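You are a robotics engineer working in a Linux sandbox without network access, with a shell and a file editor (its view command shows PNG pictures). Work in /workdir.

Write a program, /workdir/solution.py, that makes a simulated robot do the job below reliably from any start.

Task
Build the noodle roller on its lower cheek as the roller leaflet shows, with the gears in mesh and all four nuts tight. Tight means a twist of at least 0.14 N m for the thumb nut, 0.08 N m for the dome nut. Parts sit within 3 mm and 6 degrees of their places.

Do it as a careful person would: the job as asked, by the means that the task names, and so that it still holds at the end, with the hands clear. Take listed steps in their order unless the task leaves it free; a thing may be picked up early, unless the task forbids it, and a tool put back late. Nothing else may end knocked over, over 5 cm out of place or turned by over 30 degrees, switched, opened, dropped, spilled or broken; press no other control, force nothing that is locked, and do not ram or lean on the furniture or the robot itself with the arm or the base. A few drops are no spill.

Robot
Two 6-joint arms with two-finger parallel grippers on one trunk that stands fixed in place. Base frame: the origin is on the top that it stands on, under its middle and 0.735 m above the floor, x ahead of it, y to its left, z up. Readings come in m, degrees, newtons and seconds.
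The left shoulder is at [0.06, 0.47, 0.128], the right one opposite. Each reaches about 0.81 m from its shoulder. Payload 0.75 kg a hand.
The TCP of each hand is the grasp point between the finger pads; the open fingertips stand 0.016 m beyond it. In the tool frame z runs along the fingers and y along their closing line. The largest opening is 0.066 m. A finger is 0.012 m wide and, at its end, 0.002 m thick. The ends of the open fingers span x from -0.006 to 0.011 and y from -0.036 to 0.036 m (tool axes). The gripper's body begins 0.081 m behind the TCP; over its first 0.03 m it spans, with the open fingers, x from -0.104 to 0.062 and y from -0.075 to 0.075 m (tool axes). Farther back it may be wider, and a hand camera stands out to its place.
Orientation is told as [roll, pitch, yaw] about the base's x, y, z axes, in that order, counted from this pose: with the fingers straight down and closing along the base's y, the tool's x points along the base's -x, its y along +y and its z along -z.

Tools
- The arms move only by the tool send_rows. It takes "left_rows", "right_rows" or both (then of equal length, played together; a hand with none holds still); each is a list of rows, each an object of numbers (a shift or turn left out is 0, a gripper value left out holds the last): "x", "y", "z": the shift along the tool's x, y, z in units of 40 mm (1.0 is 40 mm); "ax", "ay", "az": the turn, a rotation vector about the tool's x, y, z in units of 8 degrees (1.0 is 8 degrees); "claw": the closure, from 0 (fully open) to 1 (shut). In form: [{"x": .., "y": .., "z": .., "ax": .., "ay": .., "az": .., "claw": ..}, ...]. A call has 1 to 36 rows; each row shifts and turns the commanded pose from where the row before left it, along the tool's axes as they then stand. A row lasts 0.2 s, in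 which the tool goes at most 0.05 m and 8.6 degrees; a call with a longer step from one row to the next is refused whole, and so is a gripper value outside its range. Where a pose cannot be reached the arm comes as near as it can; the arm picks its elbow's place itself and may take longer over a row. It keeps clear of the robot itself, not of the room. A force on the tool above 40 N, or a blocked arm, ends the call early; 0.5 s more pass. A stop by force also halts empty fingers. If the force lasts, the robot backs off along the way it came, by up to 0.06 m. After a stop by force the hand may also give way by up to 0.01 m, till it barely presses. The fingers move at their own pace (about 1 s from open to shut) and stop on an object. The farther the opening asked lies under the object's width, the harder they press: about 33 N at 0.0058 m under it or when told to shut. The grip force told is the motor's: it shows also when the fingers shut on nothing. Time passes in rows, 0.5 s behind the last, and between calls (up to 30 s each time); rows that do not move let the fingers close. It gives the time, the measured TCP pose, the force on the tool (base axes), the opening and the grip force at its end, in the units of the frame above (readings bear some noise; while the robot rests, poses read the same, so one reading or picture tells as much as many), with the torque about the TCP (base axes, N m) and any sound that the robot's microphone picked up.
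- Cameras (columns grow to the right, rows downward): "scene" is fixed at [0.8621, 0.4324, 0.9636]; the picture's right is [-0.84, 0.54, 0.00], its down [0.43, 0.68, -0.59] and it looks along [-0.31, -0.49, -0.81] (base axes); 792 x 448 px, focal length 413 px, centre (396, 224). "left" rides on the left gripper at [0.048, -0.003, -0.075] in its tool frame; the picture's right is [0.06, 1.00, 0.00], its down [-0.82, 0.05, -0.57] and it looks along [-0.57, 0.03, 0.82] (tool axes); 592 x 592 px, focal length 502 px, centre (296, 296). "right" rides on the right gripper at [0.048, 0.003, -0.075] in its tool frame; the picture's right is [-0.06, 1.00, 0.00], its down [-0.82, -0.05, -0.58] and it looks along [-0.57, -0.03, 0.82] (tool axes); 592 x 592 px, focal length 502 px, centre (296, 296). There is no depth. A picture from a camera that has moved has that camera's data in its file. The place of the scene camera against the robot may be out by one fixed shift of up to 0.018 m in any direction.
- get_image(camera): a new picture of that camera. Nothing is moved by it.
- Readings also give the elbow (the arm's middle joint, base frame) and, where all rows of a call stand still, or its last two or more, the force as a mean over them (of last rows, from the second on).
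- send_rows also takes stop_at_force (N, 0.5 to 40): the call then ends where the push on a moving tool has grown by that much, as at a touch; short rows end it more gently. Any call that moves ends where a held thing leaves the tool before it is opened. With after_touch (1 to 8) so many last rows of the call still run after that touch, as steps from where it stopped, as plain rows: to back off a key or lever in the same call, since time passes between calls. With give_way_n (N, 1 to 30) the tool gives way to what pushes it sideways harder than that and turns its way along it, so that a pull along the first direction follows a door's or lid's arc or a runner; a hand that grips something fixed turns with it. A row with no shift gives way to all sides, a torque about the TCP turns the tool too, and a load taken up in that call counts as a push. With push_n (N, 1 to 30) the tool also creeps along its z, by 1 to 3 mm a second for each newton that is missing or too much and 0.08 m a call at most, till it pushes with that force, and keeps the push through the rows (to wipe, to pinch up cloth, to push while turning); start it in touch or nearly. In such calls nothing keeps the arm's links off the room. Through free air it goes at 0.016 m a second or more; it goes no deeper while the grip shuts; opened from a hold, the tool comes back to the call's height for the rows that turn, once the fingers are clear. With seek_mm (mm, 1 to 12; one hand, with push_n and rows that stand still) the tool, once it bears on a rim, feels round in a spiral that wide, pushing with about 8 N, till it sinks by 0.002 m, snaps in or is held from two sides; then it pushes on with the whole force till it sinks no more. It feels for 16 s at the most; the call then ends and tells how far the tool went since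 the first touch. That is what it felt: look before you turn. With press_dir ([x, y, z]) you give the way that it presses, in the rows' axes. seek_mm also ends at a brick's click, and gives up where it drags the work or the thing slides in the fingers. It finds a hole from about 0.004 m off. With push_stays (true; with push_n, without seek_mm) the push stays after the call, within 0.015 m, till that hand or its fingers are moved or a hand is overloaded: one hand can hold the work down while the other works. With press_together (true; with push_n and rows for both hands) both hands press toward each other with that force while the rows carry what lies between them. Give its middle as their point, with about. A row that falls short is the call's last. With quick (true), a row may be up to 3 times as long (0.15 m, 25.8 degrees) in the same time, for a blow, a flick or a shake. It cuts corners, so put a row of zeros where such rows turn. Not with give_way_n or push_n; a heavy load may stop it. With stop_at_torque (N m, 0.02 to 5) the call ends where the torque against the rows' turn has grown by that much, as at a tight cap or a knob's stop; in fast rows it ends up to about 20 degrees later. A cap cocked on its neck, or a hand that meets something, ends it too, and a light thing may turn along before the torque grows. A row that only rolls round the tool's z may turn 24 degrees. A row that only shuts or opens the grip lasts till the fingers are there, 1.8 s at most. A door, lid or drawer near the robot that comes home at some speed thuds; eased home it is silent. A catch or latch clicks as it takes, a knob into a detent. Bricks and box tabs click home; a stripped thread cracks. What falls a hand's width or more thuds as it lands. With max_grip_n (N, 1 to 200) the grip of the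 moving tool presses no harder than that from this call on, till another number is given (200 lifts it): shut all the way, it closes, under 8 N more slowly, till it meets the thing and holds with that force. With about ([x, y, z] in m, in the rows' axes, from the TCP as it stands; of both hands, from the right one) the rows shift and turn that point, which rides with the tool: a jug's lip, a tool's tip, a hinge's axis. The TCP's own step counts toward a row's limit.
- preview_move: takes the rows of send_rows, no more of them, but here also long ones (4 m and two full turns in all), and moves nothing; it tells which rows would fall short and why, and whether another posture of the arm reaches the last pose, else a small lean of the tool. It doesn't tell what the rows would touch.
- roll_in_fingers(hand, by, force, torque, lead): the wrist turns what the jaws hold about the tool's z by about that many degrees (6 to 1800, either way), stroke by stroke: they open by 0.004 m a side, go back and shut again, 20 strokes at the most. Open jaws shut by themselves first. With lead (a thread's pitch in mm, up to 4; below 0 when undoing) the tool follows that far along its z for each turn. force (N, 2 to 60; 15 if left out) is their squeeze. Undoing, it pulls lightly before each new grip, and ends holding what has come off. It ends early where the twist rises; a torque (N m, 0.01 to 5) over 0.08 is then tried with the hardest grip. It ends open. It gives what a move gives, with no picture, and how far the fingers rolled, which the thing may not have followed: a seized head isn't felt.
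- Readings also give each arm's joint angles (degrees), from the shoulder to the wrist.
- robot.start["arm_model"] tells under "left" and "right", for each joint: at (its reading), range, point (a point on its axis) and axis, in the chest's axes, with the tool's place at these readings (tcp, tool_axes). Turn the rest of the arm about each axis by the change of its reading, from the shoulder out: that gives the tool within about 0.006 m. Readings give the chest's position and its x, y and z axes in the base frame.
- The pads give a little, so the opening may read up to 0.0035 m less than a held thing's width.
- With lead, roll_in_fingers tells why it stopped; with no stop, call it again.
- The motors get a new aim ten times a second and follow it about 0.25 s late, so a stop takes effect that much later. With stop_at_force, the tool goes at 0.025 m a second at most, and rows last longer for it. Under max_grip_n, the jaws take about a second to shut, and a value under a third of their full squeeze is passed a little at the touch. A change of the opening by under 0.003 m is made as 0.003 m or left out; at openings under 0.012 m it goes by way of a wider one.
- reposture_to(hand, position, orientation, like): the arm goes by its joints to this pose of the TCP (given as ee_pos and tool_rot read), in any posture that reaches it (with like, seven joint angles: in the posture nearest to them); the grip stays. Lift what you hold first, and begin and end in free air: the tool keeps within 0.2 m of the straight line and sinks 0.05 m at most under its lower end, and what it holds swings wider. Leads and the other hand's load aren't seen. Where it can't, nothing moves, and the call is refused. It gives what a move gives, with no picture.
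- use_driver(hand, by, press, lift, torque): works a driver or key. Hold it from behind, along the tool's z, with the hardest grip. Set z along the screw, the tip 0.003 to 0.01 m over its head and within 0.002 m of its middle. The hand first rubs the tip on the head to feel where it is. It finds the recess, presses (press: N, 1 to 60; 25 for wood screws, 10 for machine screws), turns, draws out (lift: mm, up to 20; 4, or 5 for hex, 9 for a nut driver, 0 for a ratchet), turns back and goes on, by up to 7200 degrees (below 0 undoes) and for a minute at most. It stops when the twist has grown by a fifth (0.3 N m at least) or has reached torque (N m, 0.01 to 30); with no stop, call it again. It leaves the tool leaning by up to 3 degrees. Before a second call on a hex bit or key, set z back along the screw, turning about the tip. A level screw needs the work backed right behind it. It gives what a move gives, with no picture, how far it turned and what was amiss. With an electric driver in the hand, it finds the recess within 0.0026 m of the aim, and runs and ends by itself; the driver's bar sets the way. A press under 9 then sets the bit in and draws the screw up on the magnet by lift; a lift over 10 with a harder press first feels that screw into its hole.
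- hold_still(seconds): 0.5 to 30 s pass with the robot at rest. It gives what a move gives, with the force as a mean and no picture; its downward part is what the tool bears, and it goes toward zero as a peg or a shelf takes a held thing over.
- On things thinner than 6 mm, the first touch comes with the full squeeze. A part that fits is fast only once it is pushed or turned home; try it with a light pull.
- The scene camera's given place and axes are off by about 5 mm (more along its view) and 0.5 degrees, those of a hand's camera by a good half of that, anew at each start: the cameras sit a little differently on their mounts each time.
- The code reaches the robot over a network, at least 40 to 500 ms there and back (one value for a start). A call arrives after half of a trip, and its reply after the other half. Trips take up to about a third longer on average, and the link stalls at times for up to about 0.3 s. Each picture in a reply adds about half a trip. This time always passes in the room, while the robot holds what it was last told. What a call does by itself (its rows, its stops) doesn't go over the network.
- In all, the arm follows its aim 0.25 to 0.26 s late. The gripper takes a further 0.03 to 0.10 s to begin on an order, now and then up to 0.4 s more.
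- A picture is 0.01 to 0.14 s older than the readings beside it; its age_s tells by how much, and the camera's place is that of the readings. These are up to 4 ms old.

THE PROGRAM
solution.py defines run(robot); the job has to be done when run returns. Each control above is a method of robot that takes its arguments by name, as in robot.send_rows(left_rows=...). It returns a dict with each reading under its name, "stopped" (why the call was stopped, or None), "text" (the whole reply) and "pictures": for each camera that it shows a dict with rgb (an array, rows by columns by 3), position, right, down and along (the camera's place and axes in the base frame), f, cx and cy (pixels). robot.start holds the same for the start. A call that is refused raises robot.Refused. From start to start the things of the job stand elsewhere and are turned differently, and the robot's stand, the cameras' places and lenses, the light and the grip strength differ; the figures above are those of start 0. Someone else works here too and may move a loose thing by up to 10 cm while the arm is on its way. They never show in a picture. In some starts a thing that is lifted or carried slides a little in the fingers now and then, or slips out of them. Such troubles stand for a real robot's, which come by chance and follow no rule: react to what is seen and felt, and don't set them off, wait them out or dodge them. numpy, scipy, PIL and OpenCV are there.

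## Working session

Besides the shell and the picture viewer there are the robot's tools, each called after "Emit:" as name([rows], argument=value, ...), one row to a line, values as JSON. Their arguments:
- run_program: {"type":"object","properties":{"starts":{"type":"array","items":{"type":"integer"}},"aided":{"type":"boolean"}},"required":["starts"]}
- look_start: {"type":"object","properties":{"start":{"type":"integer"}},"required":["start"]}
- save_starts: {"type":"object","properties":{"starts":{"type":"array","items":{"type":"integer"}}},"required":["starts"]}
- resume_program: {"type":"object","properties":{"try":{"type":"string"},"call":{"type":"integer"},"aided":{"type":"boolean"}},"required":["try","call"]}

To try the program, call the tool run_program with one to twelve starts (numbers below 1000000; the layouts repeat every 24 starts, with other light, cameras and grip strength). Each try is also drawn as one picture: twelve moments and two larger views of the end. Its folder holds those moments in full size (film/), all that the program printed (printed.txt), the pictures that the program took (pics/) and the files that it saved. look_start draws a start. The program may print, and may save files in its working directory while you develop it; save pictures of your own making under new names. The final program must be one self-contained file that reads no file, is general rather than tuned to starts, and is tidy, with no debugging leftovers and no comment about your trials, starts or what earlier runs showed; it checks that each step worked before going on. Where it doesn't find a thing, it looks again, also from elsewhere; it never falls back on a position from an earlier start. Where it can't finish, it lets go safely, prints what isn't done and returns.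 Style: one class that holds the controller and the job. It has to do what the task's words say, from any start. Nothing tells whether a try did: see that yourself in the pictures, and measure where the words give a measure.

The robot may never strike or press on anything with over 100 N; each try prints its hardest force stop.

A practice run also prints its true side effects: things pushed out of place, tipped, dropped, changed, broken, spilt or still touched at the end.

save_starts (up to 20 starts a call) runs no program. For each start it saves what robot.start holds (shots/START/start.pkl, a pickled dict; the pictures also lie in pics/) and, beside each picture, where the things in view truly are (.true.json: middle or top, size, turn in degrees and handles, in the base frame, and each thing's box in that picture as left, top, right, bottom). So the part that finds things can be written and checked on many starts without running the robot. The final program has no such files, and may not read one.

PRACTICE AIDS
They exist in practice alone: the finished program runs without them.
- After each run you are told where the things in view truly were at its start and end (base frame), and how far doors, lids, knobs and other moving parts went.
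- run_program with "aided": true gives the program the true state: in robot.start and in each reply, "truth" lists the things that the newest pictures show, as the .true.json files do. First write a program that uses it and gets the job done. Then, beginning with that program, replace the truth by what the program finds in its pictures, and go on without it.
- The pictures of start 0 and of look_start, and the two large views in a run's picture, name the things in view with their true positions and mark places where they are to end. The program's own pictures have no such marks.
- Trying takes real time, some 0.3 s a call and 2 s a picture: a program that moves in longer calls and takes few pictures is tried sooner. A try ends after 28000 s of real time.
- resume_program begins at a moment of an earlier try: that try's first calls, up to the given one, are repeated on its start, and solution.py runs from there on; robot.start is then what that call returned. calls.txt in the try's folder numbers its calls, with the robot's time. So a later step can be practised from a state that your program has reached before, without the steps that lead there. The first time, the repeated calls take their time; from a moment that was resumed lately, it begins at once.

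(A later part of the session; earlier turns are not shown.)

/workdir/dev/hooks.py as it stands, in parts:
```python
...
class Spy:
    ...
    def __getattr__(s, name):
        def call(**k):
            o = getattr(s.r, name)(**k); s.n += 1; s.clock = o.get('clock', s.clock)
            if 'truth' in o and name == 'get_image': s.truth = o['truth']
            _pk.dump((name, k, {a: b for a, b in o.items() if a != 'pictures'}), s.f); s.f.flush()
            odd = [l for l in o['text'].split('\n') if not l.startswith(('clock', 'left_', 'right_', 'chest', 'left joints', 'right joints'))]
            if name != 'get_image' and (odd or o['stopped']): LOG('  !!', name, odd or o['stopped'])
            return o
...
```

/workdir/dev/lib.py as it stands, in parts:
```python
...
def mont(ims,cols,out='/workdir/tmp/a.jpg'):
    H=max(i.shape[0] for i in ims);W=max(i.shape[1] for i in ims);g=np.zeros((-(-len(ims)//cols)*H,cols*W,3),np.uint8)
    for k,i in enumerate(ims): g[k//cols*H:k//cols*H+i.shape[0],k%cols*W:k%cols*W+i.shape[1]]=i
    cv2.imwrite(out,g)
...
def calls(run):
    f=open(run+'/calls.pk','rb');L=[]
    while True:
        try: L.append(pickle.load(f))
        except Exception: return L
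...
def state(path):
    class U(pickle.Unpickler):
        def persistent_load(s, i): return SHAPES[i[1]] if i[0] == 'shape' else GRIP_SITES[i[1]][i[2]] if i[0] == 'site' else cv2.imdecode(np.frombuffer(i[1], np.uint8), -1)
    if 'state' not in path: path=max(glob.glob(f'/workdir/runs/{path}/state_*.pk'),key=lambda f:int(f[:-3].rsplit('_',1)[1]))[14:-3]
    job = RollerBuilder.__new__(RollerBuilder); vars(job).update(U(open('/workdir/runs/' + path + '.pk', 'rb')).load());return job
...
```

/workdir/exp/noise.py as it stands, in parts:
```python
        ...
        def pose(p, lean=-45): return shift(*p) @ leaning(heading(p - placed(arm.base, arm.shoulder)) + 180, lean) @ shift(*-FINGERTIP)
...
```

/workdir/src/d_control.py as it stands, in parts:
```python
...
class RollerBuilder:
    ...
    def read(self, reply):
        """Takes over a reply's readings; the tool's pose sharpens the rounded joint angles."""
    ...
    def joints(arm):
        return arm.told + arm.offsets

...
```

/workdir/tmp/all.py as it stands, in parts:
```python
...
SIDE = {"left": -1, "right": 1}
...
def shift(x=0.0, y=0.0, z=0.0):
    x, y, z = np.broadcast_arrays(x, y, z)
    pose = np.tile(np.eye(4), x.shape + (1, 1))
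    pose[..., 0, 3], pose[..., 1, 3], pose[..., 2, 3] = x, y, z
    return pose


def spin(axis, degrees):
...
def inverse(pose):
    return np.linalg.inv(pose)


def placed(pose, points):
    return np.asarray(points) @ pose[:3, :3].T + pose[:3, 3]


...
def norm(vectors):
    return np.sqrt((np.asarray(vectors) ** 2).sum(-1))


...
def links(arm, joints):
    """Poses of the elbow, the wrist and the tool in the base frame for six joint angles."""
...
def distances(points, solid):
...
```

```bash
cd /workdir && sed -i "s/('clock', 'left_'/('stops so far', 'clock', 'left_'/" dev/hooks.py && for f in runs/019*/log.txt; do sed -i -E "/\['stops so far[^']*'\]/d; s/'stops so far[^']*', //" $f; done
dev/lg 019_start7 100 | awk '$1>=438 && $1<=545' | grep -v " see " | sed 's/roll //; s/!! send_rows .*): /!!/' | tr '\n' '|' | head -c 5000
```

```text
438 seated thumb nut [.2 -.1 7.7] yaw .3|438 screw left 14|442 height [.5 .1 7.6] was 7.8|443 0 T53 lag12 w34.3 .2 [-1.9 6.1 38.1]|454 !!the torque grew by the amount asked; the commanded |454 320 T-109 lag22742 w25.5 5.0 [.7 -.3 7.7]|458 height [-.3 -.7 7.5] was 7.3|459 -92 T-86 lag-58 w34.3 0 [.4 -4.5 9.4]|465 320 T105 lag93 w26.0 5.8 [-.4 -.1 20.6]|466 -320 T-125 lag-57 w33.8 .1 [-.8 .4 18.1]|468 320 T121 lag82 w26.0 6.9 [.8 -1.4 8.1]|469 -320 T-129 lag-75 w33.8 0 [1.2 0 8.8]|481 !!the held thing left the tool; the commanded pose is|481 319 T-4 lag21773 w0.0 0 [-16.0 -6.3 20.9]|485 height [-.2 -.1 5.1] was 5.0|486 -102 T-80 lag-107 w34.1 .1 [-3.0 -.2 25.7]|491 320 T76 lag63 w26.0 6.2 [1.4 -.9 6.5]|492 -320 T-113 lag-75 w33.8 .2 [1.1 -.4 6.5]|495 320 T99 lag32 w26.3 7.0 [.3 -.2 6.6]|498 height [-.1 0 2.9] was 2.9|499 -320 T-99 lag-79 w34.1 .2 [2.3 -1.0 7.4]|501 320 T105 lag101 w26.0 7.1 [-.3 .2 15.9]|502 -320 T-44 lag-39 w33.8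 0 [.5 -.3 18.5]|510 !!the held thing left the tool; the commanded pose i|510 320 T-52 lag8401 w16.1 3.3 [-6.5 .4 18.7]|514 height [.2 0 1.1] was 1.0|515 -235 T-99 lag-60 w33.8 .1 [-2.4 -1.6 21.9]|527 320 T126 lag92 w26.0 7.1 [0 .4 14.7]|528 -320 T-96 lag-55 w33.8 .1 [.5 -.2 16.9]|535 !!the held thing left the tool; the commanded pose is|535 320 T19 lag17492 w5.5 2.2 [-7.6 2.3 11.1]|539 height [-2.3 1.8 -1.4] was .0|540 4 T391 lag110 w33.5 .1 [-22.5 -5.9 12.8]|
```

```bash
cd /workdir && cat dev/trace.py; OMP_NUM_THREADS=1 python3 dev/trace.py 019_start7 440 481 1 | head -50
```

```text
exec(open('/workdir/dev/lib.py').read())
run='/workdir/runs/'+sys.argv[1];a,b=int(sys.argv[2]),int(sys.argv[3])
L=calls(run);V=sorted(glob.glob(run+'/v/*.pk'));n0=0
try: n0=int(open(run+'/log.txt').readline().split()[0][1:]) if 'resumed' in open(run+'/log.txt').readline() else 0
except Exception: pass
arms={}
for f in V:
    if int(f[-7:-3])<=b+8 or len(arms)<1: v=pickle.load(open(f,'rb'));arms[v['arm'].hand]=v['arm']
job=RollerBuilder.__new__(RollerBuilder);job.arms=arms
for arm in arms.values(): arm.ok=0
for n,(name,k,o) in enumerate(L[1:],n0+1):
    if name=='get_image':
        f=f'{run}/v/{n:04d}.pk'
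        if os.path.exists(f) and n<=b:
            v=pickle.load(open(f,'rb'))['arm'];arms[v.hand].aim=v.aim
        if a<=n<=b: print(n,'img',k['camera'])
        continue
    job.read(o)
    for h,arm in arms.items():
        if name=='reposture_to' and k['hand']==h: arm.aim=frame(Rotation.from_euler('xyz',k['orientation'],degrees=True).as_matrix()*(-1,1,-1),k['position'])
        rows=k.get(h+'_rows',[])
        for w in rows: arm.aim=arm.aim@twist(np.r_[np.radians([8*w.get(c,0) for c in('ax','ay','az')]),[.04*w.get(c,0) for c in 'xyz']])
        if (rows or k.get('hand')==h) and a<=n<=b:
            T=job.tool(arm);c=backward(arm,arm.aim);C=arm.base@forward(arm,c+arm.offsets)
            f=lambda x,p=1:'['+' '.join(f'{y:.{p}f}' for y in x)+']'
            print(n,h[0],len(rows),'tip',f(placed(T,FINGERTIP)*1e3),'cmd-',f((placed(C,FINGERTIP)-placed(T,FINGERTIP))*1e3),'lead',f(c-arm.told,2),'F',f(arm.base[:3,:3]@o[h+'_ft_force']),'w%.1f'%(arm.width*1e3),*(['T',f(arm.base[:3,:3]@o[h+'_torque'],2),'q',f(arm.told,2)] if len(sys.argv)>4 else []))
440 l 2 tip [55.2 -0.5 165.8] cmd- [1.4 -2.5 12.4] lead [0.20 0.87 -3.84 -0.42 1.66 0.36] F [-10.0 13.0 -4.7] w34.3 T [-0.05 0.00 -0.10] q [47.41 45.19 30.21 0.71 91.62 160.11]
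441 img left
442 img right
443 l 2 tip [56.2 0.8 165.8] cmd- [0.4 -3.9 12.3] lead [0.23 0.63 -3.34 -0.08 1.19 -0.13] F [-9.8 13.0 -4.5] w34.3 T [-0.07 -0.07 0.06] q [47.38 45.43 29.71 0.37 92.09 160.13]
444 l 4 tip [59.3 -4.0 134.6] cmd- [-1.5 -4.7 7.3] lead [0.33 0.01 -1.25 0.17 0.13 -0.18] F [0.1 0.4 3.7] w34.3 T [0.08 0.03 0.07] q [47.40 47.69 31.30 0.42 89.72 159.93]
445 l 1 tip [59.8 -4.8 141.9] cmd- [-2.1 -4.6 31.3] lead [0.50 -2.36 -0.94 -0.17 -0.37 0.33] F [0.8 -1.4 -3.0] w34.3 T [-0.10 -0.03 -0.10] q [47.40 47.38 30.61 0.48 89.92 159.91]
446 l 1 tip [59.5 -6.2 140.1] cmd- [-2.8 -4.3 22.5] lead [0.53 -0.87 -2.33 -0.18 0.99 0.25] F [11.1 -13.0 3.2] w34.3 T [0.07 0.08 -0.11] q [47.52 47.22 31.31 0.40 89.19 160.03]
447 l 1 tip [57.7 -5.1 146.4] cmd- [-1.0 -3.3 29.2] lead [0.17 -2.28 -0.74 0.32 -0.44 -0.02] F [-0.2 0.0 -4.0] w34.3 T [-0.04 -0.04 0.10] q [47.60 47.03 30.42 0.39 90.31 159.92]
448 l 1 tip [59.4 -7.0 141.3] cmd- [-0.4 -3.2 8.3] lead [0.26 0.06 -1.53 -0.11 0.42 0.37] F [0.9 -0.8 2.4] w34.3 T [0.06 0.09 -0.05] q [47.58 47.62 30.33 0.40 89.72 159.91]
449 l 1 tip [58.5 -5.8 144.6] cmd- [-1.1 -2.4 31.2] lead [0.25 -2.45 -0.81 -0.01 -0.20 0.34] F [0.5 -0.2 -3.8] w34.3 T [-0.08 -0.01 0.01] q [47.58 47.68 29.50 0.41 90.72 159.91]
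450 l 1 tip [59.2 -6.8 148.3] cmd- [-1.8 -1.4 25.5] lead [0.23 -2.47 0.23 0.01 -0.54 0.34] F [11.9 -15.2 3.4] w34.3 T [0.06 0.08 0.02] q [47.59 46.66 30.90 0.39 89.34 159.94]
451 l 1 tip [58.6 -6.0 136.7] cmd- [-0.7 -3.0 11.5] lead [0.26 -0.15 -1.72 -0.08 0.64 0.32] F [-5.3 6.2 -1.2] w34.3 T [0.00 0.01 0.03] q [47.57 47.48 31.40 0.41 89.32 159.93]
452 l 1 tip [58.2 -5.5 146.1] cmd- [-1.2 -2.5 29.0] lead [0.24 -2.19 -0.92 0.03 -0.10 0.30] F [4.5 -6.8 0.2] w34.3 T [0.08 0.08 -0.04] q [47.58 46.73 31.10 0.39 89.67 159.92]
453 l 1 tip [59.2 -6.4 142.4] cmd- [-0.8 -3.4 7.3] lead [0.26 0.46 -2.16 -0.01 0.93 0.36] F [1.1 -0.2 3.4] w34.3 T [0.07 0.04 -0.03] q [47.56 46.64 32.03 0.41 88.64 159.91]
454 l 15 tip [54.6 -3.2 134.3] cmd- [5.7 -5.3 15.5] lead [0.32 -0.36 -1.79 -0.11 0.39 -227.43] F [8.8 -10.5 7.5] w25.5 T [0.19 0.12 -0.11] q [47.51 47.46 31.66 0.51 89.18 67.43]
455 l 0 tip [54.7 -3.2 134.4] cmd- [-0.4 -4.2 14.2] lead [0.32 -0.40 -1.69 -0.10 0.31 -0.20] F [-1.8 3.0 1.2] w25.5 T [0.07 0.11 0.09] q [47.51 47.50 31.57 0.49 89.25 67.63]
456 l 1 tip [54.8 -5.6 135.6] cmd- [-0.5 -1.7 13.0] lead [0.21 -0.38 -1.60 -0.17 0.80 -0.18] F [-2.5 1.4 0.2] w34.3 T [-0.01 0.02 0.10] q [47.62 47.48 31.48 0.57 88.77 67.61]
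457 img left
458 img right
459 l 5 tip [59.5 -7.6 138.0] cmd- [-1.1 -2.2 11.8] lead [0.21 -0.90 -0.33 0.02 -0.14 0.58] F [-0.3 0.2 0.4] w34.3 T [0.02 0.08 -0.10] q [47.61 48.01 30.20 0.37 89.70 159.42]
460 l 1 tip [58.8 -5.0 143.8] cmd- [0.4 1.7 25.4] lead [-0.10 -2.60 0.41 -0.04 -0.35 0.26] F [12.1 -15.7 4.2] w34.3 T [0.14 -0.00 -0.10] q [47.46 46.42 32.12 0.56 88.93 160.24]
461 l 1 tip [59.7 -4.1 139.6] cmd- [-0.5 -1.7 6.7] lead [0.22 -0.11 -0.98 -0.23 0.38 -0.01] F [1.1 -0.8 2.8] w34.3 T [0.03 0.09 0.08] q [47.44 46.82 32.11 0.24 89.01 160.02]
462 l 1 tip [59.3 -3.9 147.3] cmd- [-1.2 -0.8 27.3] lead [0.17 -2.36 -0.37 -0.06 -0.09 0.32] F [7.6 -8.9 1.1] w34.3 T [-0.03 0.06 -0.10] q [47.47 46.40 31.50 0.23 89.50 160.01]
463 l 1 tip [60.1 -4.4 137.9] cmd- [-0.8 -1.4 10.0] lead [0.24 -0.83 -0.18 -0.26 -0.09 0.44] F [-4.8 7.5 -0.4] w34.3 T [0.07 0.06 -0.04] q [47.44 47.71 30.70 0.22 89.91 160.01]
464 l 1 tip [59.0 -3.5 143.5] cmd- [-1.7 -0.4 25.8] lead [0.17 -2.98 1.09 0.00 -0.96 0.32] F [11.8 -14.2 2.5] w34.3 T [0.02 0.06 -0.10] q [47.48 46.59 31.82 0.21 89.43 160.04]
465 l 15 tip [60.6 -1.9 149.2] cmd- [-1.4 -0.7 20.1] lead [0.16 -1.52 -0.72 -0.02 0.34 -0.93] F [7.5 -10.2 1.2] w26.0 T [-0.00 -0.01 0.11] q [47.48 45.12 33.63 0.23 88.13 -159.07]
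466 l 15 tip [58.2 -2.7 146.7] cmd- [-0.9 -1.3 22.6] lead [0.15 -1.49 -1.19 0.02 0.47 0.57] F [11.9 -14.1 4.2] w33.8 T [0.09 0.07 -0.13] q [47.49 45.10 34.10 0.19 88.00 159.43]
467 l 1 tip [59.3 -3.5 141.1] cmd- [0.4 -2.7 9.5] lead [0.20 -0.49 -0.65 -0.18 -0.21 0.34] F [-7.7 10.5 -2.6] w33.8 T [-0.05 -0.05 -0.07] q [47.49 45.67 34.08 0.09 87.71 160.31]
468 l 15 tip [61.8 -3.1 136.7] cmd- [-0.3 -1.7 13.9] lead [0.16 -0.72 -1.07 -0.09 0.40 -0.83] F [-0.6 0.2 0.7] w26.0 T [-0.03 0.05 0.11] q [47.53 45.90 34.49 0.00 87.09 -159.17]
469 l 15 tip [60.3 -3.1 137.3] cmd- [-0.7 -3.0 13.2] lead [0.23 -1.04 -0.28 0.03 -0.41 0.76] F [-9.0 11.6 -4.0] w33.8 T [-0.08 -0.02 -0.14] q [47.46 46.22 33.71 -0.12 87.90 159.24]
470 l 1 tip [59.0 -3.5 146.0] cmd- [-1.5 -1.6 27.9] lead [0.19 -2.25 -0.66 0.10 -0.00 0.24] F [4.7 -5.3 -0.7] w33.8 T [-0.04 -0.12 -0.07] q [47.48 45.39 33.70 0.21 88.00 160.36]
471 l 1 tip [60.3 -3.6 142.7] cmd- [-0.7 -2.5 6.8] lead [0.21 0.05 -1.29 -0.03 0.50 -0.36] F [-0.1 -0.7 2.6] w33.8 T [0.08 0.09 0.05] q [47.47 45.41 34.32 -0.04 87.33 160.32]
472 l 1 tip [59.5 -3.6 135.4] cmd- [-1.5 -2.6 10.5] lead [0.20 -0.25 -1.40 0.18 0.71 -0.35] F [2.1 -1.2 1.9] w33.8 T [0.07 0.01 0.11] q [47.48 45.72 35.04 0.10 86.94 160.30]
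473 l 1 tip [59.1 -2.9 144.9] cmd- [-1.1 -2.2 26.0] lead [0.21 -1.86 -1.04 0.05 0.17 -0.14] F [11.2 -14.4 2.4] w33.8 T [0.09 0.07 0.01] q [47.48 44.61 35.41 0.08 86.80 160.13]
474 l 1 tip [59.0 -5.1 138.2] cmd- [1.7 0.2 8.0] lead [-0.16 -0.26 -0.93 0.08 0.43 -0.18] F [0.0 0.1 3.3] w33.8 T [0.12 0.02 0.05] q [47.46 45.15 35.67 0.50 86.19 160.11]
475 l 1 tip [60.3 -2.4 138.8] cmd- [1.1 0.8 28.4] lead [-0.19 -2.34 -0.60 0.19 0.13 -0.14] F [6.9 -8.8 -0.0] w33.8 T [-0.04 -0.03 -0.11] q [47.35 45.10 35.60 0.09 86.59 160.10]
476 l 1 tip [59.5 -3.2 142.9] cmd- [-1.1 -1.9 25.6] lead [0.11 -2.38 0.04 0.25 -0.58 -0.20] F [-1.6 2.8 -3.7] w33.8 T [-0.03 -0.08 -0.10] q [47.35 45.08 34.89 0.39 87.10 160.11]
477 l 1 tip [60.2 -4.1 139.2] cmd- [-0.9 -2.0 8.2] lead [0.12 -0.54 -0.40 0.19 -0.03 -0.21] F [-2.9 5.5 0.1] w33.8 T [0.09 0.08 -0.08] q [47.34 45.60 34.62 0.42 87.03 160.10]
478 l 1 tip [59.0 -2.6 143.1] cmd- [-0.8 -1.7 27.0] lead [0.10 -2.67 0.35 0.21 -0.84 -0.22] F [-0.4 2.5 -4.6] w33.8 T [-0.08 0.01 -0.05] q [47.36 45.70 33.60 0.40 88.30 160.10]
479 l 1 tip [60.5 -4.2 136.4] cmd- [-0.9 -1.9 13.1] lead [0.14 -1.17 -0.06 0.14 -0.31 -0.22] F [-8.4 11.1 -3.7] w33.8 T [-0.03 0.02 -0.06] q [47.34 46.69 32.99 0.41 88.20 160.12]
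480 l 1 tip [59.4 -3.4 141.9] cmd- [-1.3 -1.3 30.6] lead [0.08 -3.16 0.63 0.30 -0.94 -0.21] F [-0.9 -0.1 -3.8] w33.8 T [-0.04 -0.04 0.09] q [47.37 46.80 31.69 0.39 89.50 160.00]
481 l 15 tip [38.8 -6.4 148.3] cmd- [21.2 3.1 24.2] lead [-1.16 -1.76 -0.50 -0.71 -1.46 -217.73] F [-8.9 12.1 -5.1] w0.0 T [-0.07 -0.06 0.00] q [48.61 45.40 32.82 1.40 90.03 57.73]
```

```bash
cd /workdir && cat > dev/rl <<'E'
#!/bin/bash
# rl RUN a b : compact roll log
dev/lg $1 100 | awk -v a=$2 -v b=$3 '$1>=a && $1<=b' | grep -v " see " | sed -E 's/roll //; s/!! send_rows .*\): the (.{12}).*/!!\1/; s/^[0-9]+ (-?[0-9]+ T)/\1/; s/lag/l/' | tr '\n' '|' | head -c ${4:-3500}; echo
E
chmod +x dev/rl; dev/rl 019_start7 635 695; dev/rl 019_start7 760 793;  dev/rl 019_start7 928 1021 2500; ls -l --time-style=+%H:%M:%S runs/019_start7/v/{0722,0759,0780,0891,0927,0947,1192,1242,1284,1331}.jpg | awk '{print $6}' | tr '\n' ' '; grep -E "^\[(723|760|781|892|928|948|1193|1243|1285|1332) " runs/019_start7/log.txt | cut -d']' -f1 | uniq | tr '\n' ' '
```

```text
635 height [-.3 .3 -.1] was .0|0 T66 l8 w34.1 0 [12.9 14.1 32.9]|320 T103 l31 w0.0 21.6 [-23.0 -16.8 3.9]|652 height [.5 0 -1.0] was .0|-320 T-102 l-79 w34.3 .7 [2.0 2.8 4.1]|666 !!torque grew |319 T-148 l9470 w24.4 2.5 [5.9 8.9 7.3]|670 height [0 .6 0] was .0|-75 T-89 l-57 w33.8 .1 [1.7 2.3 9.7]|0 T102 l10 w26.3 28.3 [-.2 .4 8.8]|1 T236 l41 w26.3 28.0 [-.8 .2 9.3]|1 T349 l73 w26.3 28.2 [0 .4 9.0]|1 T375 l102 w26.0 28.1 [-.2 .4 8.9]|2 T383 l61 w26.0 27.9 [-.3 .4 8.8]|2 T289 l91 w26.0 27.7 [-1.7 -.2 9.3]|2 T381 l95 w26.0 27.4 [-2.2 -.4 9.3]|1 T437 l74 w26.0 27.4 [-2.7 -.2 9.7]|0 T-15 l-3 w26.0 27.8 [-2.5 -.2 9.6]|694 height [.7 .4 -.2] was .0|
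760 height [-.1 -.2 1.1] was 1.4|-320 T-89 l-49 w33.8 0 [.4 -.2 9.3]|319 T105 l75 w26.5 7.2 [0 0 7.9]|-320 T-118 l-17 w34.6 0 [.2 -.7 8.0]|777 !!torque grew |319 T-15 l18851 w17.9 1.0 [-16.7 -1.1 15.8]|781 height [-.3 -.4 .2] was .0|18 T689 l149 w33.5 .1 [-26.2 -5.9 16.5]|793 !!force on the|793 TROUBLE the left arm stopped: stopped in row 3 (left hand): the force on the tool passed its lim|
928 height [.5 .1 1.6] was 1.3|-320 T-71 l-13 w33.8 .1 [-1.3 .1 16.7]|319 T65 l98 w26.0 6.6 [-.2 -2.2 13.3]|-320 T-71 l-32 w33.8 0 [.6 -.1 12.7]|944 !!torque grew |319 T-153 l12709 w25.5 4.9 [-4.1 -1.2 7.2]|948 height [.5 .2 .2] was .0|-42 T-80 l-35 w34.3 .6 [-2.8 1.7 5.5]|0 T23 l-11 w25.2 28.4 [1.6 1.4 13.]|1 T320 l87 w25.2 27.8 [1.6 1.4 13.0]|2 T347 l67 w25.2 27.9 [1.6 1.3 13.0]|2 T366 l107 w25.5 27.8 [1.5 1.2 13.0]|1 T403 l105 w25.5 28.1 [1.6 1.4 13.0]|2 T442 l135 w25.5 28.0 [1.6 1.5 13.1]|2 T508 l106 w25.5 28.1 [1.8 1.3 13.1]|1 T517 l96 w25.5 27.7 [1.9 1.5 13.1]|1 T461 l90 w25.5 28.3 [2.2 1.7 13.0]|2 T424 l77 w25.7 28.2 [1.8 1.2 13.1]|2 T424 l87 w25.7 27.8 [1.8 1.2 13.1]|1 T380 l98 w26.0 27.6 [1.8 1.0 13.1]|2 T367 l98 w26.0 27.4 [1.8 1.1 13.1]|2 T363 l105 w26.0 27.5 [1.9 .9 13.1]|2 T288 l76 w26.0 28.3 [1.8 .9 13.0]|1 T208 l77 w25.7 27.9 [1.7 .8 13.0]|-29 T-50 l-62 w33.8 0 [1.0 1.1 15.1]|0 T21 l-3 w25.7 28.0 [.3 -.2 8.4]|2 T257 l90 w25.7 28.0 [.2 0 8.3]|1 T225 l60 w25.5 27.9 [.4 0 8.4]|2 T193 l66 w25.5 27.9 [.4 .1 8.4]|2 T240 l96 w25.2 28.1 [.6 .5 8.4]|1 T365 l90 w25.2 27.9 [.8 .6 8.1]|2 T439 l96 w25.2 27.8 [.6 .3 8.1]|2 T514 l120 w25.2 28.0 [.2 0 8.1]|2 T550 l130 w25.5 28.3 [.2 0 8.2]|2 T471 l100 w25.5 27.9 [-.1 -.4 8.1]|2 T511 l116 w25.5 28.1 [-.3 -.6 8.2]|1 T428 l90 w25.7 27.7 [-.7 -.8 8.0]|1 T398 l96 w25.7 28.0 [-1.1 -1.2 8.0]|2 T446 l130 w25.7 28.2 [-1.3 -1.1 7.9]|2 T398 l75 w25.5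 27.6 [-1.8 -1.3 7.9]|2 T310 l67 w25.5 28.2 [-2.3 -1.3 7.8]|-30 T-53 l-42 w34.3 0 [-.7 .5 4.8]|0 T39 l-1 w26.0 27.8 [0 -.6 9.2]|2 T278 l60 w25.7 27.6 [.1 -.4 9.2]|1 T117 l44 w25.5 27.7 [-.6 -.7 9.3]|2 T105 l48 w25.5 28.1 [-.9 -1.0 9.2]|1 T234 l69 w25.2 28.1 [-.8 -1.0 9.3]|2 T223 l75 w25.2 27.7 [-.7 -.8 9.3]|2 T311 l68 w25.2 27.6 [-.6 -.6 9.4]|1 T352 l85 w25.2 28.1 [-.7 -.9 9.5]|2 T371 l105 w25.2 27.8 [-.5 -.7 9.5]|2 T476 l89 w25.2 28.3 [-.8 -.8 9.6]|2 T502 l114 w25.5 28.3 [-.7 -.9 9.6]|2 T525 l88 w25.5 27.6 [-1.0 -.9 9.5]|2 T462 l119 w25.5 27.5 [-1.2 -1.2 9.7]|1 T410 l89 w25.7 28.2 [-1.6 -1.3 9.7]|2 T368 l115 w25.7 28.2 [-2.0 -1.5 9.8]|1 T193 l35 w25.5 27.9 [-2.6 -1.7 9.6]|0 T-64 l-5 w25.5 27.8 [-2.7 -1.7 9.8]|1021 height [.4 0 0] was .3|
02:53:02 02:57:07 02:58:48 03:10:15 03:14:41 03:16:26 03:30:54 03:38:31 03:45:49 03:54:04 [723 1152s [760 1231s [781 1267s [892 1446s [928 1526s [948 1563s [1193 1945s [1243 2019s [1285 2088s [1332 2161s 
```

```bash
cd /workdir && dev/lg 019_start7 100 | awk '$1>=1021 && $1<=1178' | grep -E "pick|seated|TROUBLE|!!|mesh|grip" | head -20; dev/rl 019_start7 1193 1383 2300
```

```text
1026 pick gear right L-54 c6 [1.2 1.0 0] .30
1026 TROUBLE the gear is not where it was
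1042 pick gear right L-54 c7 [-.8 .7 0] .89
1054 grip gear [.1 0 0 .2 0 -2.7] .90_0.0322
1073 seated gear [.3 -.3 -.3] yaw -1.3
1079 pick gear left L-27 c5 [-.9 -.8 0] .35
1079 TROUBLE the gear is not where it was
1093 pick gear left L-24 c5 [.7 -.4 0] .87
1098 grip gear [.3 0 .4 1.0 0 -.2] .88_0.0322
1109 mesh 119.32867612878422 -15.72261650688101
1117 seated gear [0 -.2 0] yaw -2.8
1121 pick crank left L-21 c5 [2.6 -1.7 0] .73
1129 grip crank [-.3 -.2 -.3 -.4 0 0] .82_0.0174
1149 seated crank [.4 -.1 .2] yaw 2.2
1153 pick dome nut left L30 c2 [2.3 -.5 0] .82
1166 grip dome nut [0 -.1 0 -.1 0 -.5] .79_0.0208
1178 seated dome nut [0 -.1 5.1] yaw -.1
1193 height [.6 .8 7.0] was 4.8|0 T77 l12 w28.9 .1 [.3 5.1 25.3]|111 T83 l94 w21.6 7.8 [-.6 1.0 10.7]|-152 T-86 l-37 w29.4 .1 [-.5 .9 12.5]|151 T50 l100 w21.3 7.5 [-.1 -.6 5.1]|-152 T-74 l-47 w29.4 0 [-.5 -1.0 5.1]|152 T75 l81 w21.6 8.7 [-.5 .1 9.0]|-152 T-69 l-70 w28.6 0 [-.4 .2 12.3]|151 T126 l31 w21.6 7.4 [0 -.4 6.5]|-112 T-67 l-68 w28.6 .2 [.6 -1.1 6.3]|111 T88 l90 w21.6 6.0 [.6 -.6 11.1]|-112 T-109 l-27 w28.6 .1 [.7 -.5 13.0]|111 T106 l92 w22.1 5.6 [-.1 0 6.5]|1243 height [-.2 0 4.6] was 4.9|-152 T-113 l-27 w29.1 .1 [.3 -.7 4.5]|152 T81 l83 w21.3 7.3 [-.6 0 10.4]|-152 T-89 l-77 w29.4 0 [-.9 .4 10.3]|151 T93 l71 w21.3 8.3 [-.6 .3 11.9]|-152 T-124 l-40 w29.1 .1 [0 -.3 12.5]|151 T87 l79 w21.3 7.8 [.1 -1.0 4.0]|-112 T-120 l-78 w29.4 .1 [5.6 4.3 3.7]|112 T123 l50 w21.3 6.9 [-.4 -.6 12.0]|-112 T-97 l-60 w29.4 .1 [-.5 -.3 13.7]|112 T91 l38 w21.8 7.6 [.8 -1.3 7.5]|-112 T-88 l-60 w29.1 .8 [1.7 -.7 4.3]|111 T75 l52 w22.1 6.0 [.7 -1.2 6.3]|1285 height [.1 -.2 2.1] was 2.5|-112 T-60 l-77 w28.9 0 [.6 -1.6 6.3]|112 T111 l50 w21.3 7.2 [.1 -.1 12.4]|-112 T-72 l-59 w29.4 .2 [.7 0 12.5]|111 T105 l60 w21.6 6.9 [-1.3 1.4 7.9]|-152 T-107 l-69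 w28.6 0 [-.5 1.5 10.9]|152 T73 l62 w21.3 8.5 [-.8 .6 11.0]|-112 T-81 l-77 w29.1 .1 [.7 -.4 11.9]|111 T103 l33 w21.6 8.0 [-.3 .1 5.4]|-152 T-106 l-79 w28.6 .1 [-1.5 2.2 5.6]|152 T109 l41 w21.3 8.2 [0 -.2 6.1]|-112 T-212 l-100 w30.2 1.5 [8.1 6.5 2.8]|112 T178 l51 w21.8 7.9 [.1 -1.2 2.8]|1332 height [-.3 -.3 .5] was .1|-112 T-215 l-107 w29.4 1.6 [8.3 6.5 .9]|112 T138 l20 w19.0 6.4 [3.1 -2.4 8.9]|-152 T-92 l-70 w28.9 0 [.1 -.9 9.8]|1354 !!held thing l|151 T-51 l9 w0.0 .7 [5.6 -2.5 9.1]|1358 height [.7 -1.7 -.9] was .0|-85 T-82 l-30 w29.1 .2 [.6 .7 5.5]|0 T-51 l5 w20.8 27.6 [.6 0 6.6]|2 T218 l51 w20.8 28.3 [.5 -.2 6.7]|2 T176 l31 w20.8 27.8 [.2 .1 6.6]|1 T188 l67 w20.8 27.7 [0 .2 6.8]|2 T212 l51 w20.8 28.5 [.2 .1 6.6]|2 T218 l61 w20.8 28.2 [.1 .1 6.5]|2 T221 l21 w20.8 27.8 [.2 .1 6.7]|2 T186 l50 w21.1 28.0 [.2 .1 6.6]|2 T240 l71 w21.1 27.5 [.2 0 6.7]|2 T147 l44 w21.1 28.2 [.2 0 6.7]|2 T206 l51 w21.1 27.8 [.1 0 6.7]|2 T246 l34 w21.1 27.8 [.2 0 6.5]|1 T252 l69 w21.1 28.4 [.3 -.2 6.5]|0 T15 l-10 w21.1 27.8 [.4 -.2 6.5]|1382 height [-1.2 0 -.1] was .0|1383 DONE|
```

```bash
cd /workdir && for s in 13 2; do echo == $s; dev/lg 019_start$s 100 | grep -E "pick|seated|TROUBLE|!!|mesh|screw|height" | sed -E 's/!! send_rows .*\): the (.{12}).*/!!\1/' | head -48 | tr '\n' '|'; done
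```

```text
== 13
96 pick bush right L-35 c3 [0 .1 0] .88|120 seated bush [0 .5 0] yaw -.5|124 pick bush right L9 c2 [-.3 .1 0] .84|142 seated bush [.2 -.3 .1] yaw .1|147 pick short roller right L11 c4 [-.1 -.1 0] .72|170 seated short roller [-.3 -.4 0] yaw 2.2|175 pick long roller right L48 c7 [-.1 .6 0] .68|199 seated long roller [1.0 0 -.1] yaw .7|204 pick sleeve right L42 c4 [-.1 0 0] .73|233 seated sleeve [.2 -.1 .4] yaw -.0|238 pick sleeve right L45 c5 [-.5 0 0] .72|264 seated sleeve [.4 -.1 .2] yaw -.2|270 pick sleeve right L9 c3 [.2 .1 0] .82|295 seated sleeve [-.1 0 .3] yaw .1|301 pick upper cheek left L-30 c10 [-.1 -.3 .1] .83|325 seated upper cheek [.3 -.6 .3] yaw -.2|331 pick bush right L-8 c1 [.3 -.1 0] .10|331 TROUBLE the bush is not where it was|346 pick bush right L-12 c1 [.2 0 0] .80|367 seated bush [.2 0 0] yaw .0|371 pick bush right L39 c4 [-.7 1.3 0] .61|401 seated bush [-.3 0 0] yaw .4|405 pick thumb nut right L33 c3 [0 .1 0] .72|422 seated thumb nut [-.5 .6 7.5] yaw .4|422 screw right 9|427 height [0 .7 7.8] was 7.6|463 height [.3 .4 .9] was 1.2|476 !!held thing l|480 height [-.1 0 0] was .0|500 height [.4 -.2 -.4] was .1|506 pick thumb nut left L15 c2 [.5 -.4 0] .59|524 seated thumb nut [.2 -.3 8.0] yaw .0|524 screw left 5|528 height [.4 -.1 8.0] was 8.0|560 height [.4 -.3 1.3] was 1.4|569 !!held thing l|573 height [.3 -.4 0] was .0|593 height [-.1 -.3 .1] was .1|598 pick thumb nut left L54 c4 [.1 -.9 0] .47|622 seated thumb nut [-.1 -.1 7.9] yaw .4|624 screw right 0|628 height [.3 .2 8.0] was 8.0|663 height [.3 .6 1.6] was 1.4|677 height [.2 .1 .2] was .0|686 height [.2 .1 .1] was .0|690 !!held thing l|694 height [1.2 .8 -2.3] was .0|694 TROUBLE the thumb nut is not seen on its thread|== 2
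96 pick bush right L-39 c4 [.9 -.2 0] .80|121 seated bush [.5 .2 0] yaw -.5|126 pick bush right L-48 c8 [-.3 .1 0] .76|151 seated bush [.5 -.4 -.1] yaw .3|155 pick short roller right L30 c5 [0 0 0] .71|179 seated short roller [.3 -1.2 -.1] yaw .8|184 pick long roller right L48 c7 [0 0 0] .69|211 !! send_rows ['the right upper arm leant on something, up to 7 N']|212 !! send_rows ['the right upper arm leant on something, up to 9 N']|213 !! send_rows ['the right upper arm leant on something, up to 9 N']|214 !! send_rows ['the right upper arm leant on something, up to 9 N']|215 !! send_rows ['the right upper arm leant on something, up to 8 N']|216 !! send_rows ['the right upper arm leant on something, up to 6 N']|218 seated long roller [.2 .6 -.2] yaw .0|224 pick sleeve right L48 c9 [-.2 -.1 0] .74|247 seated sleeve [-.4 -.4 -.2] yaw -.3|252 pick sleeve right L54 c8 [-.1 .3 0] .82|278 seated sleeve [.6 0 0] yaw .3|284 pick sleeve right L27 c4 [-.5 -.1 0] .88|308 seated sleeve [.7 -.2 .5] yaw -.2|314 pick upper cheek left L39 c11 [.3 .1 0] .76|340 seated upper cheek [-.1 .4 .3] yaw .2|346 pick bush right L24 c2 [0 0 0] .89|375 seated bush [0 0 0] yaw .1|381 pick bush left L-44 c5 [.3 -.4 0] .89|416 seated bush [-.2 0 .3] yaw -.2|421 pick thumb nut left L-54 c5 [.7 .2 0] .66|440 seated thumb nut [.3 .1 7.8] yaw -.4|442 screw right 30|444 !! send_rows ['the right upper arm leant on something, up to 19 N']|446 height [.3 -.1 7.8] was 7.8|447 !! send_rows ['the right upper arm leant on something, up to 18 N']|448 !! send_rows ['the right upper arm leant on something, up to 37 N', 'hardest press of base, trun|449 !! send_rows ['the right upper arm leant on something, up to 40 N', 'hardest press of base, trun|449 TROUBLE the right arm stopped: stopped in row 3 (right hand): the force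 on the tool passed its l|450 !! reposture_to ['the right upper arm leant on something, up to 24 N', 'hardest press of base, t|450 screw right 30|451 !! send_rows ['the right upper arm leant on something, up to 24 N', 'hardest press of base, trun|452 !! send_rows ['the right upper arm leant on something, up to 30 N', 'hardest press of base, trun|454 height [.2 -.1 7.9] was 7.8|455 !! send_rows ['the right upper arm leant on something, up to 29 N', 'hardest press of base, trun|456 !! send_rows ['the right upper arm leant on something, up to 42 N', 'hardest press of base, trun|456 TROUBLE the right arm stopped: stopped in row 3 (right hand): the force on the tool passed its l|457 !! reposture_to ['the right upper arm leant on something, up to 27 N', 'hardest press of base, t|457 screw right 30|458 !! send_rows ['the right upper arm leant on something, up to 31 N', 'hardest press of base, trun|459 !! send_rows ['the right upper arm leant on something, up to 31 N', 'hardest press of base, trun|461 height [.1 -.1 7.8] was 7.9|
```

```bash
cd /workdir && grep -m1 "hardest press" runs/019_start2/log.txt | cut -c1-300; ls runs/019_start2/film; OMP_NUM_THREADS=1 python3 - <<'E'
exec(open('/workdir/dev/lib.py').read())
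L=calls('runs/019_start2');job=state('019_start2');a=job.arms['right']
print(job.leaflet.pose[:3,3],placed(a.base,a.shoulder))
for n in (205,209,210,211,213,216,444,447,449):
    if L[n][0]=='get_image': continue
    job.read(L[n][2]);e,w,t=[a.base@l for l in links(a,job.joints(a))]
    up=np.linspace(placed(a.base,a.shoulder),e[:3,3],20);fo=np.linspace(e[:3,3],w[:3,3],20)
    print(n,job.joints(a),e[:3,3]*1e3,w[:3,3]*1e3,'d leaflet up/fore',distances(up,job.leaflet).min()*1e3,distances(up,job.leaflet).argmin(),distances(fo,job.leaflet).min()*1e3)
F=sorted(glob.glob('runs/019_start2/film/*'));print(cv2.imread(F[-3]).shape)
mont([cv2.imread(f) for f in F[-4:-2]],1)
E
```

```text
[448 615s]   !! send_rows ['the right upper arm leant on something, up to 37 N', 'hardest press of base, trunk or arm so far: 37 N']
00_0s.png
01_22s.png
02_54s.png
03_77s.png
04_104s.png
05_151s.png
06_201s.png
07_259s.png
08_319s.png
09_398s.png
10_520s.png
11_641s.png
[-0.21 -0.08  0.13] [-0.44 -0.42  0.13]
209 [ 60.83  45.43  46.51 -47.81  74.92 -99.95] [-307.83 -207.01  293.79] [-152.31   49.3   282.88] d leaflet up/fore 26.88774926515157 16 35.60802636916337
210 [ 60.85  45.54  47.1  -47.93  74.41 -99.23] [-307.73 -206.7   293.31] [-152.4    49.54  278.79] d leaflet up/fore 26.659800650488354 16 34.75675177513382
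211 [ 60.73  46.13  47.1  -47.28  74.89 -99.55] [-306.41 -205.49  290.64] [-150.66   50.31  273.01] d leaflet up/fore 24.822299113284274 16 31.934610503898877
213 [ 60.73  46.31  47.58 -47.26  73.89 -99.14] [-306.17 -205.03  289.82] [-150.6    50.61  268.69] d leaflet up/fore 24.23414625462518 17 30.792435493073327
216 [  60.82   44.74   44.7   -46.34   75.71 -102.13] [-308.81 -208.8   296.87] [-153.01   47.56  299.09] d leaflet up/fore 28.721219885373483 16 39.97943308586717
444 [  47.41   45.95   30.63  -15.52   76.01 -161.86] [-259.71 -242.67  290.83] [-53.76 -35.47 359.01] d leaflet up/fore 5.925294139750176 15 53.51298579627201
447 [  47.39   45.92   31.    -15.58   75.52 -161.94] [-259.71 -242.79  290.96] [-53.41 -35.36 357.4 ] d leaflet up/fore 5.98896583582457 15 53.60862726905593
449 [  47.46   46.14   31.72  -16.14   73.13 -161.74] [-259.5  -242.12  289.98] [-52.75 -33.66 351.62] d leaflet up/fore 5.697669924045629 15 53.10731551438093
(400, 640, 3)
```

View /workdir/tmp/a.jpg

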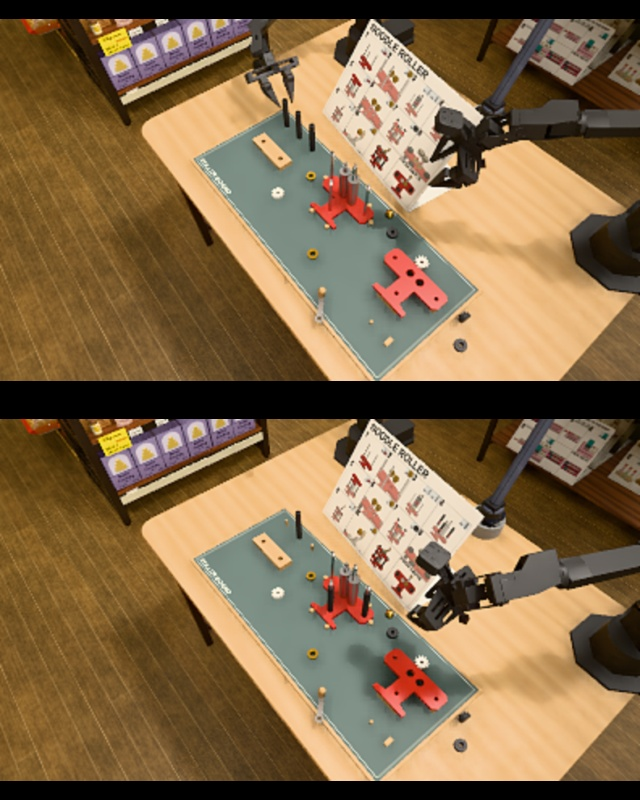

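```bash
cd /workdir && cat > tmp/t.py <<'E'
exec(open('/workdir/dev/lib.py').read())
for s in (2,0,6,7,10,13):
  L=calls(f'runs/019_start{s}');job=state(f'019_start{s}');R=[]
  lf=job.leaflet;C=placed(lf.pose,[(-lf.half[0],y*lf.half[1],0) for y in(-1,1)]);print(s,'corners',(C*1e3).round().ravel(),[(placed(a.base,a.shoulder)*1e3).round() for a in job.arms.values()])
  for n,(name,k,o) in enumerate(L):
    if name!='send_rows': continue
    job.read(o)
    for h,a in job.arms.items():
      if h+'_rows' not in k: continue
      q=job.joints(a);U=a.base@shift(*a.shoulder)@spin('z',SIDE[h]*q[0])@spin('y',q[1]);c=placed(inverse(U),C[int(h=='left')])*1e3
      R.append((np.hypot(c[0],c[1]),n,h,c.round(),'leant' in o['text']))
  seen=[]
  for r in sorted(R,key=lambda r:r[0]):
    if r[0]<85 and not any(norm(r[3]-c)<12 and r[4]==l for c,l in seen) and len(seen)<12: seen.append(r[3:]);print('  ',r[1:])
E
OMP_NUM_THREADS=1 python3 tmp/t.py
```

```text
2 corners [-307. -281.  256. -263.  137.  256.] [array([-406.,  513.,  126.]), array([-442., -425.,  126.])]
   (448, 'right', array([ 38.,   6., 233.]), True)
   (213, 'right', array([ 38., -39., 230.]), True)
   (192, 'right', array([ 41., -38., 229.]), False)
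   (116, 'right', array([ 58., -21., 228.]), False)
   (273, 'right', array([ 70., -33., 223.]), False)
   (355, 'right', array([ 76.,  29., 222.]), False)
   (231, 'right', array([ 67.,  49., 221.]), False)
   (147, 'right', array([ 82., -21., 220.]), False)
0 corners [-268. -220.  256. -298.  199.  256.] [array([-438.,  516.,  127.]), array([-414., -420.,  127.])]
6 corners [-287. -285.  256. -273.  135.  256.] [array([-306.,  526.,  128.]), array([-386., -413.,  129.])]
   (137, 'right', array([ 19.,   7., 205.]), True)
   (116, 'right', array([ 59., -11., 197.]), False)
   (97, 'right', array([  5.,  67., 195.]), False)
   (131, 'right', array([-21.,  71., 192.]), False)
   (228, 'right', array([ 66.,  43., 190.]), False)
   (225, 'right', array([ 72.,  43., 188.]), True)
7 corners [-269. -178.  256. -291.  242.  256.] [array([-319.,  471.,  127.]), array([-371., -470.,  127.])]
10 corners [-305. -239.  256. -298.  181.  256.] [array([-343.,  538.,  126.]), array([-319., -399.,  127.])]
13 corners [-283. -191.  256. -253.  228.  256.] [array([-360.,  499.,  127.]), array([-318., -440.,  128.])]
```

```bash
cd /workdir && sed -i -E "/\['hardest press[^']*'\]/d; s/, 'hardest press[^']*'//" runs/019*/log.txt; sed -i "s/('stops so far', /('stops so far', 'hardest press', /" dev/hooks.py; for s in 6 0; do echo == $s; dev/lg 019_start$s 100 | grep -vE " see |low|^ |confirm (sl|ge|th|do|cr|up)" | sed -E "s/!! send_rows .*\): the (.{12}).*/!!\1/; s/!! send_rows .*upper arm leant on something, up to /lean/" | head -52 | tr '\n' '|'; done
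```

```text
== 6
91 Counter()|96 pick bush right L-35 c3 [.2 -.4 0] .83|104 grip bush [0 -.5 0 -.3 0 .4] .82_0.0239|119 seated bush [-.2 .2 0] yaw -.1|123 pick bush right L9 c5 [0 0 0] .84|132 grip bush [0 -.4 0 -.1 -.1 .5] .92_0.0239|133 lean33 N']|134 lean43 N']|137 lean47 N']|138 lean48 N']|139 lean26 N']|140 lean22 N']|141 lean21 N']|142 lean20 N']|143 lean17 N']|144 lean15 N']|145 lean15 N']|146 lean18 N']|147 lean18 N']|148 lean18 N']|149 lean17 N']|150 lean17 N']|151 lean19 N']|152 lean21 N']|155 lean21 N']|156 lean19 N']|157 lean19 N']|158 lean19 N']|159 lean18 N']|160 lean17 N']|161 lean17 N']|162 lean18 N']|163 lean19 N']|164 lean18 N']|165 lean18 N']|166 lean22 N']|167 lean22 N']|168 lean22 N']|169 lean19 N']|170 lean18 N']|173 lean15 N']|174 lean17 N']|175 lean16 N']|176 lean17 N']|177 lean17 N']|178 lean17 N']|179 lean17 N']|180 lean16 N']|181 lean16 N']|182 lean17 N']|183 lean17 N']|184 lean16 N']|== 0
93 Counter()|98 pick bush right L-35 c3 [.8 -.1 0] .86|107 grip bush [.2 -.4 0 -.5 0 .3] .88_0.024|123 seated bush [0 0 0] yaw -.4|127 pick bush right L-27 c11 [.9 -.6 0] .74|133 grip bush [-.3 1.2 0 0 -.1 .7] .88_0.0231|148 seated bush [.6 -.3 -.1] yaw .4|152 pick short roller right L30 c5 [.1 .1 0] .71|158 grip short roller [.1 .7 -.4 -.2 0 .3] .71_0.0112|174 seated short roller [.1 -1.1 .2] yaw -1.3|179 pick long roller right L51 c7 [.8 .2 0] .70|187 grip long roller [0 -1.7 -.1 .2 0 .3] .17_0.0082|192 TROUBLE the long roller has shifted in the fingers|197 grip long roller [0 1.5 -.2 -.8 -.1 .3] .15_0.0078|212 confirm long roller [.5 1.3 -2.2 -2.1 .1 -.7] .16|298 confirm bush [0 -.1 0 -.4 -.2 0] .79|298 confirm bush [0 -4.4 -.5 -1.2 0 -.9] .71|298 TROUBLE no long roller is found within reach|384 confirm bush [0 -.1 -.2 0 -.4 0] .83|384 confirm bush [-1.4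 -.7 -.8 0 -.2 0] .72|384 TROUBLE no long roller is found within reach|384 Traceback (most recent call last):|<run_path>.Trouble: no long roller is found within reach||
```

```bash
cd /workdir && cat dev/show.py; OMP_NUM_THREADS=1 python3 dev/trace.py 019_start0 177 188 | head -14; ls runs/019_start0/v | grep jpg | awk -F. '$1>170 && $1<215' | tr '\n' ' '; ls runs/019_start10/v | grep jpg | awk -F. '$1>170 && $1<215' | tr '\n' ' '; OMP_NUM_THREADS=1 python3 dev/show.py 019_start0 3 179 187 192; cp tmp/a.jpg tmp/b.jpg; OMP_NUM_THREADS=1 python3 dev/show.py 019_start10 3 182 186 187; python3 -c "
import cv2,numpy as np;cv2.imwrite('tmp/a.jpg',np.vstack([cv2.imread('tmp/b.jpg'),cv2.imread('tmp/a.jpg')]))"
```

```text
# show.py RUN cols n n n...  : views with the believed parts drawn
exec(open('/workdir/dev/lib.py').read())
run=sys.argv[1];ims=[]
for n in sys.argv[3:]:
    if ':' in n: run,n=n.split(':')
    v=loadview(f'/workdir/runs/{run}/v/{int(n.rstrip("r")):04d}');a=v.arm;T=a.base@forward(a,v.told+a.offsets)
    P=[(p['kind'],T@p['grip'] if p['held'] in(True,a.hand) else p['pose']) for p in v.parts]
    S=[s for k,p in P for s in solids_at(p,SHAPES[k].solids)];im=bgr(v)
    if not n.endswith('r'):
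        for k,p in P: dots(im,outline_in(v,SHAPES[k].edges,p,S).pixels,(0,255,0),r=12)
    ims.append(label(im,n))
mont(ims,int(sys.argv[2]))
177 r 8 tip [66.0 -209.6 149.9] cmd- [1.3 1.9 3.0] lead [0.04 -0.16 -0.03 -0.66 -0.50 0.44] F [1.8 -0.0 3.6] w30.1
178 r 2 tip [65.8 -210.3 139.0] cmd- [2.9 -2.0 4.2] lead [-0.32 -0.17 -0.21 -0.63 -0.12 0.31] F [1.0 1.7 3.7] w30.1
179 img right
180 r 2 tip [67.7 -210.6 126.1] cmd- [2.6 -2.6 3.4] lead [-0.46 -0.25 -0.09 -0.29 -0.31 0.19] F [0.9 1.0 3.6] w30.1
181 r 1 tip [67.2 -211.4 122.4] cmd- [4.3 1.0 8.7] lead [-0.14 -0.26 -0.84 -0.42 0.06 0.24] F [-5.3 -3.9 -0.5] w30.1
182 r 1 tip [67.8 -211.7 125.5] cmd- [3.7 2.0 18.3] lead [-0.17 -1.45 -0.73 -0.20 -0.40 0.11] F [2.3 2.1 -2.3] w30.1
183 r 1 tip [68.6 -209.0 125.7] cmd- [2.7 -0.5 5.2] lead [-0.19 -0.15 -0.64 0.20 0.22 -0.22] F [-1.5 0.6 1.4] w30.1
184 r 1 tip [67.9 -210.5 123.9] cmd- [3.2 0.1 6.6] lead [-0.19 -0.23 -0.72 0.15 0.14 -0.32] F [-3.5 -2.6 -0.3] w30.1
185 r 1 tip [68.9 -212.0 123.6] cmd- [2.2 1.6 6.9] lead [-0.01 -0.33 -0.63 0.16 0.06 -0.11] F [-2.0 -1.4 2.2] w7.8
186 r 5 tip [67.8 -217.1 123.2] cmd- [5.8 6.6 48.0] lead [0.43 -3.65 -1.89 -1.30 0.28 0.09] F [8.1 1.0 -22.7] w8.2
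187 img right
188 l 6 tip [-19.6 178.2 175.8] cmd- [3.2 -2.6 11.3] lead [-0.18 -0.27 -1.18 0.76 0.13 -0.67] F [-8.6 3.3 -2.8] w66.0
0173.jpg 0174.jpg 0179.jpg 0187.jpg 0191.jpg 0192.jpg 0197.jpg 0206.jpg 0209.jpg 0212.jpg 0172.jpg 0182.jpg 0186.jpg 0187.jpg 0189.jpg 0190.jpg 0203.jpg 0204.jpg 0208.jpg 0211.jpg 0214.jpg 
```

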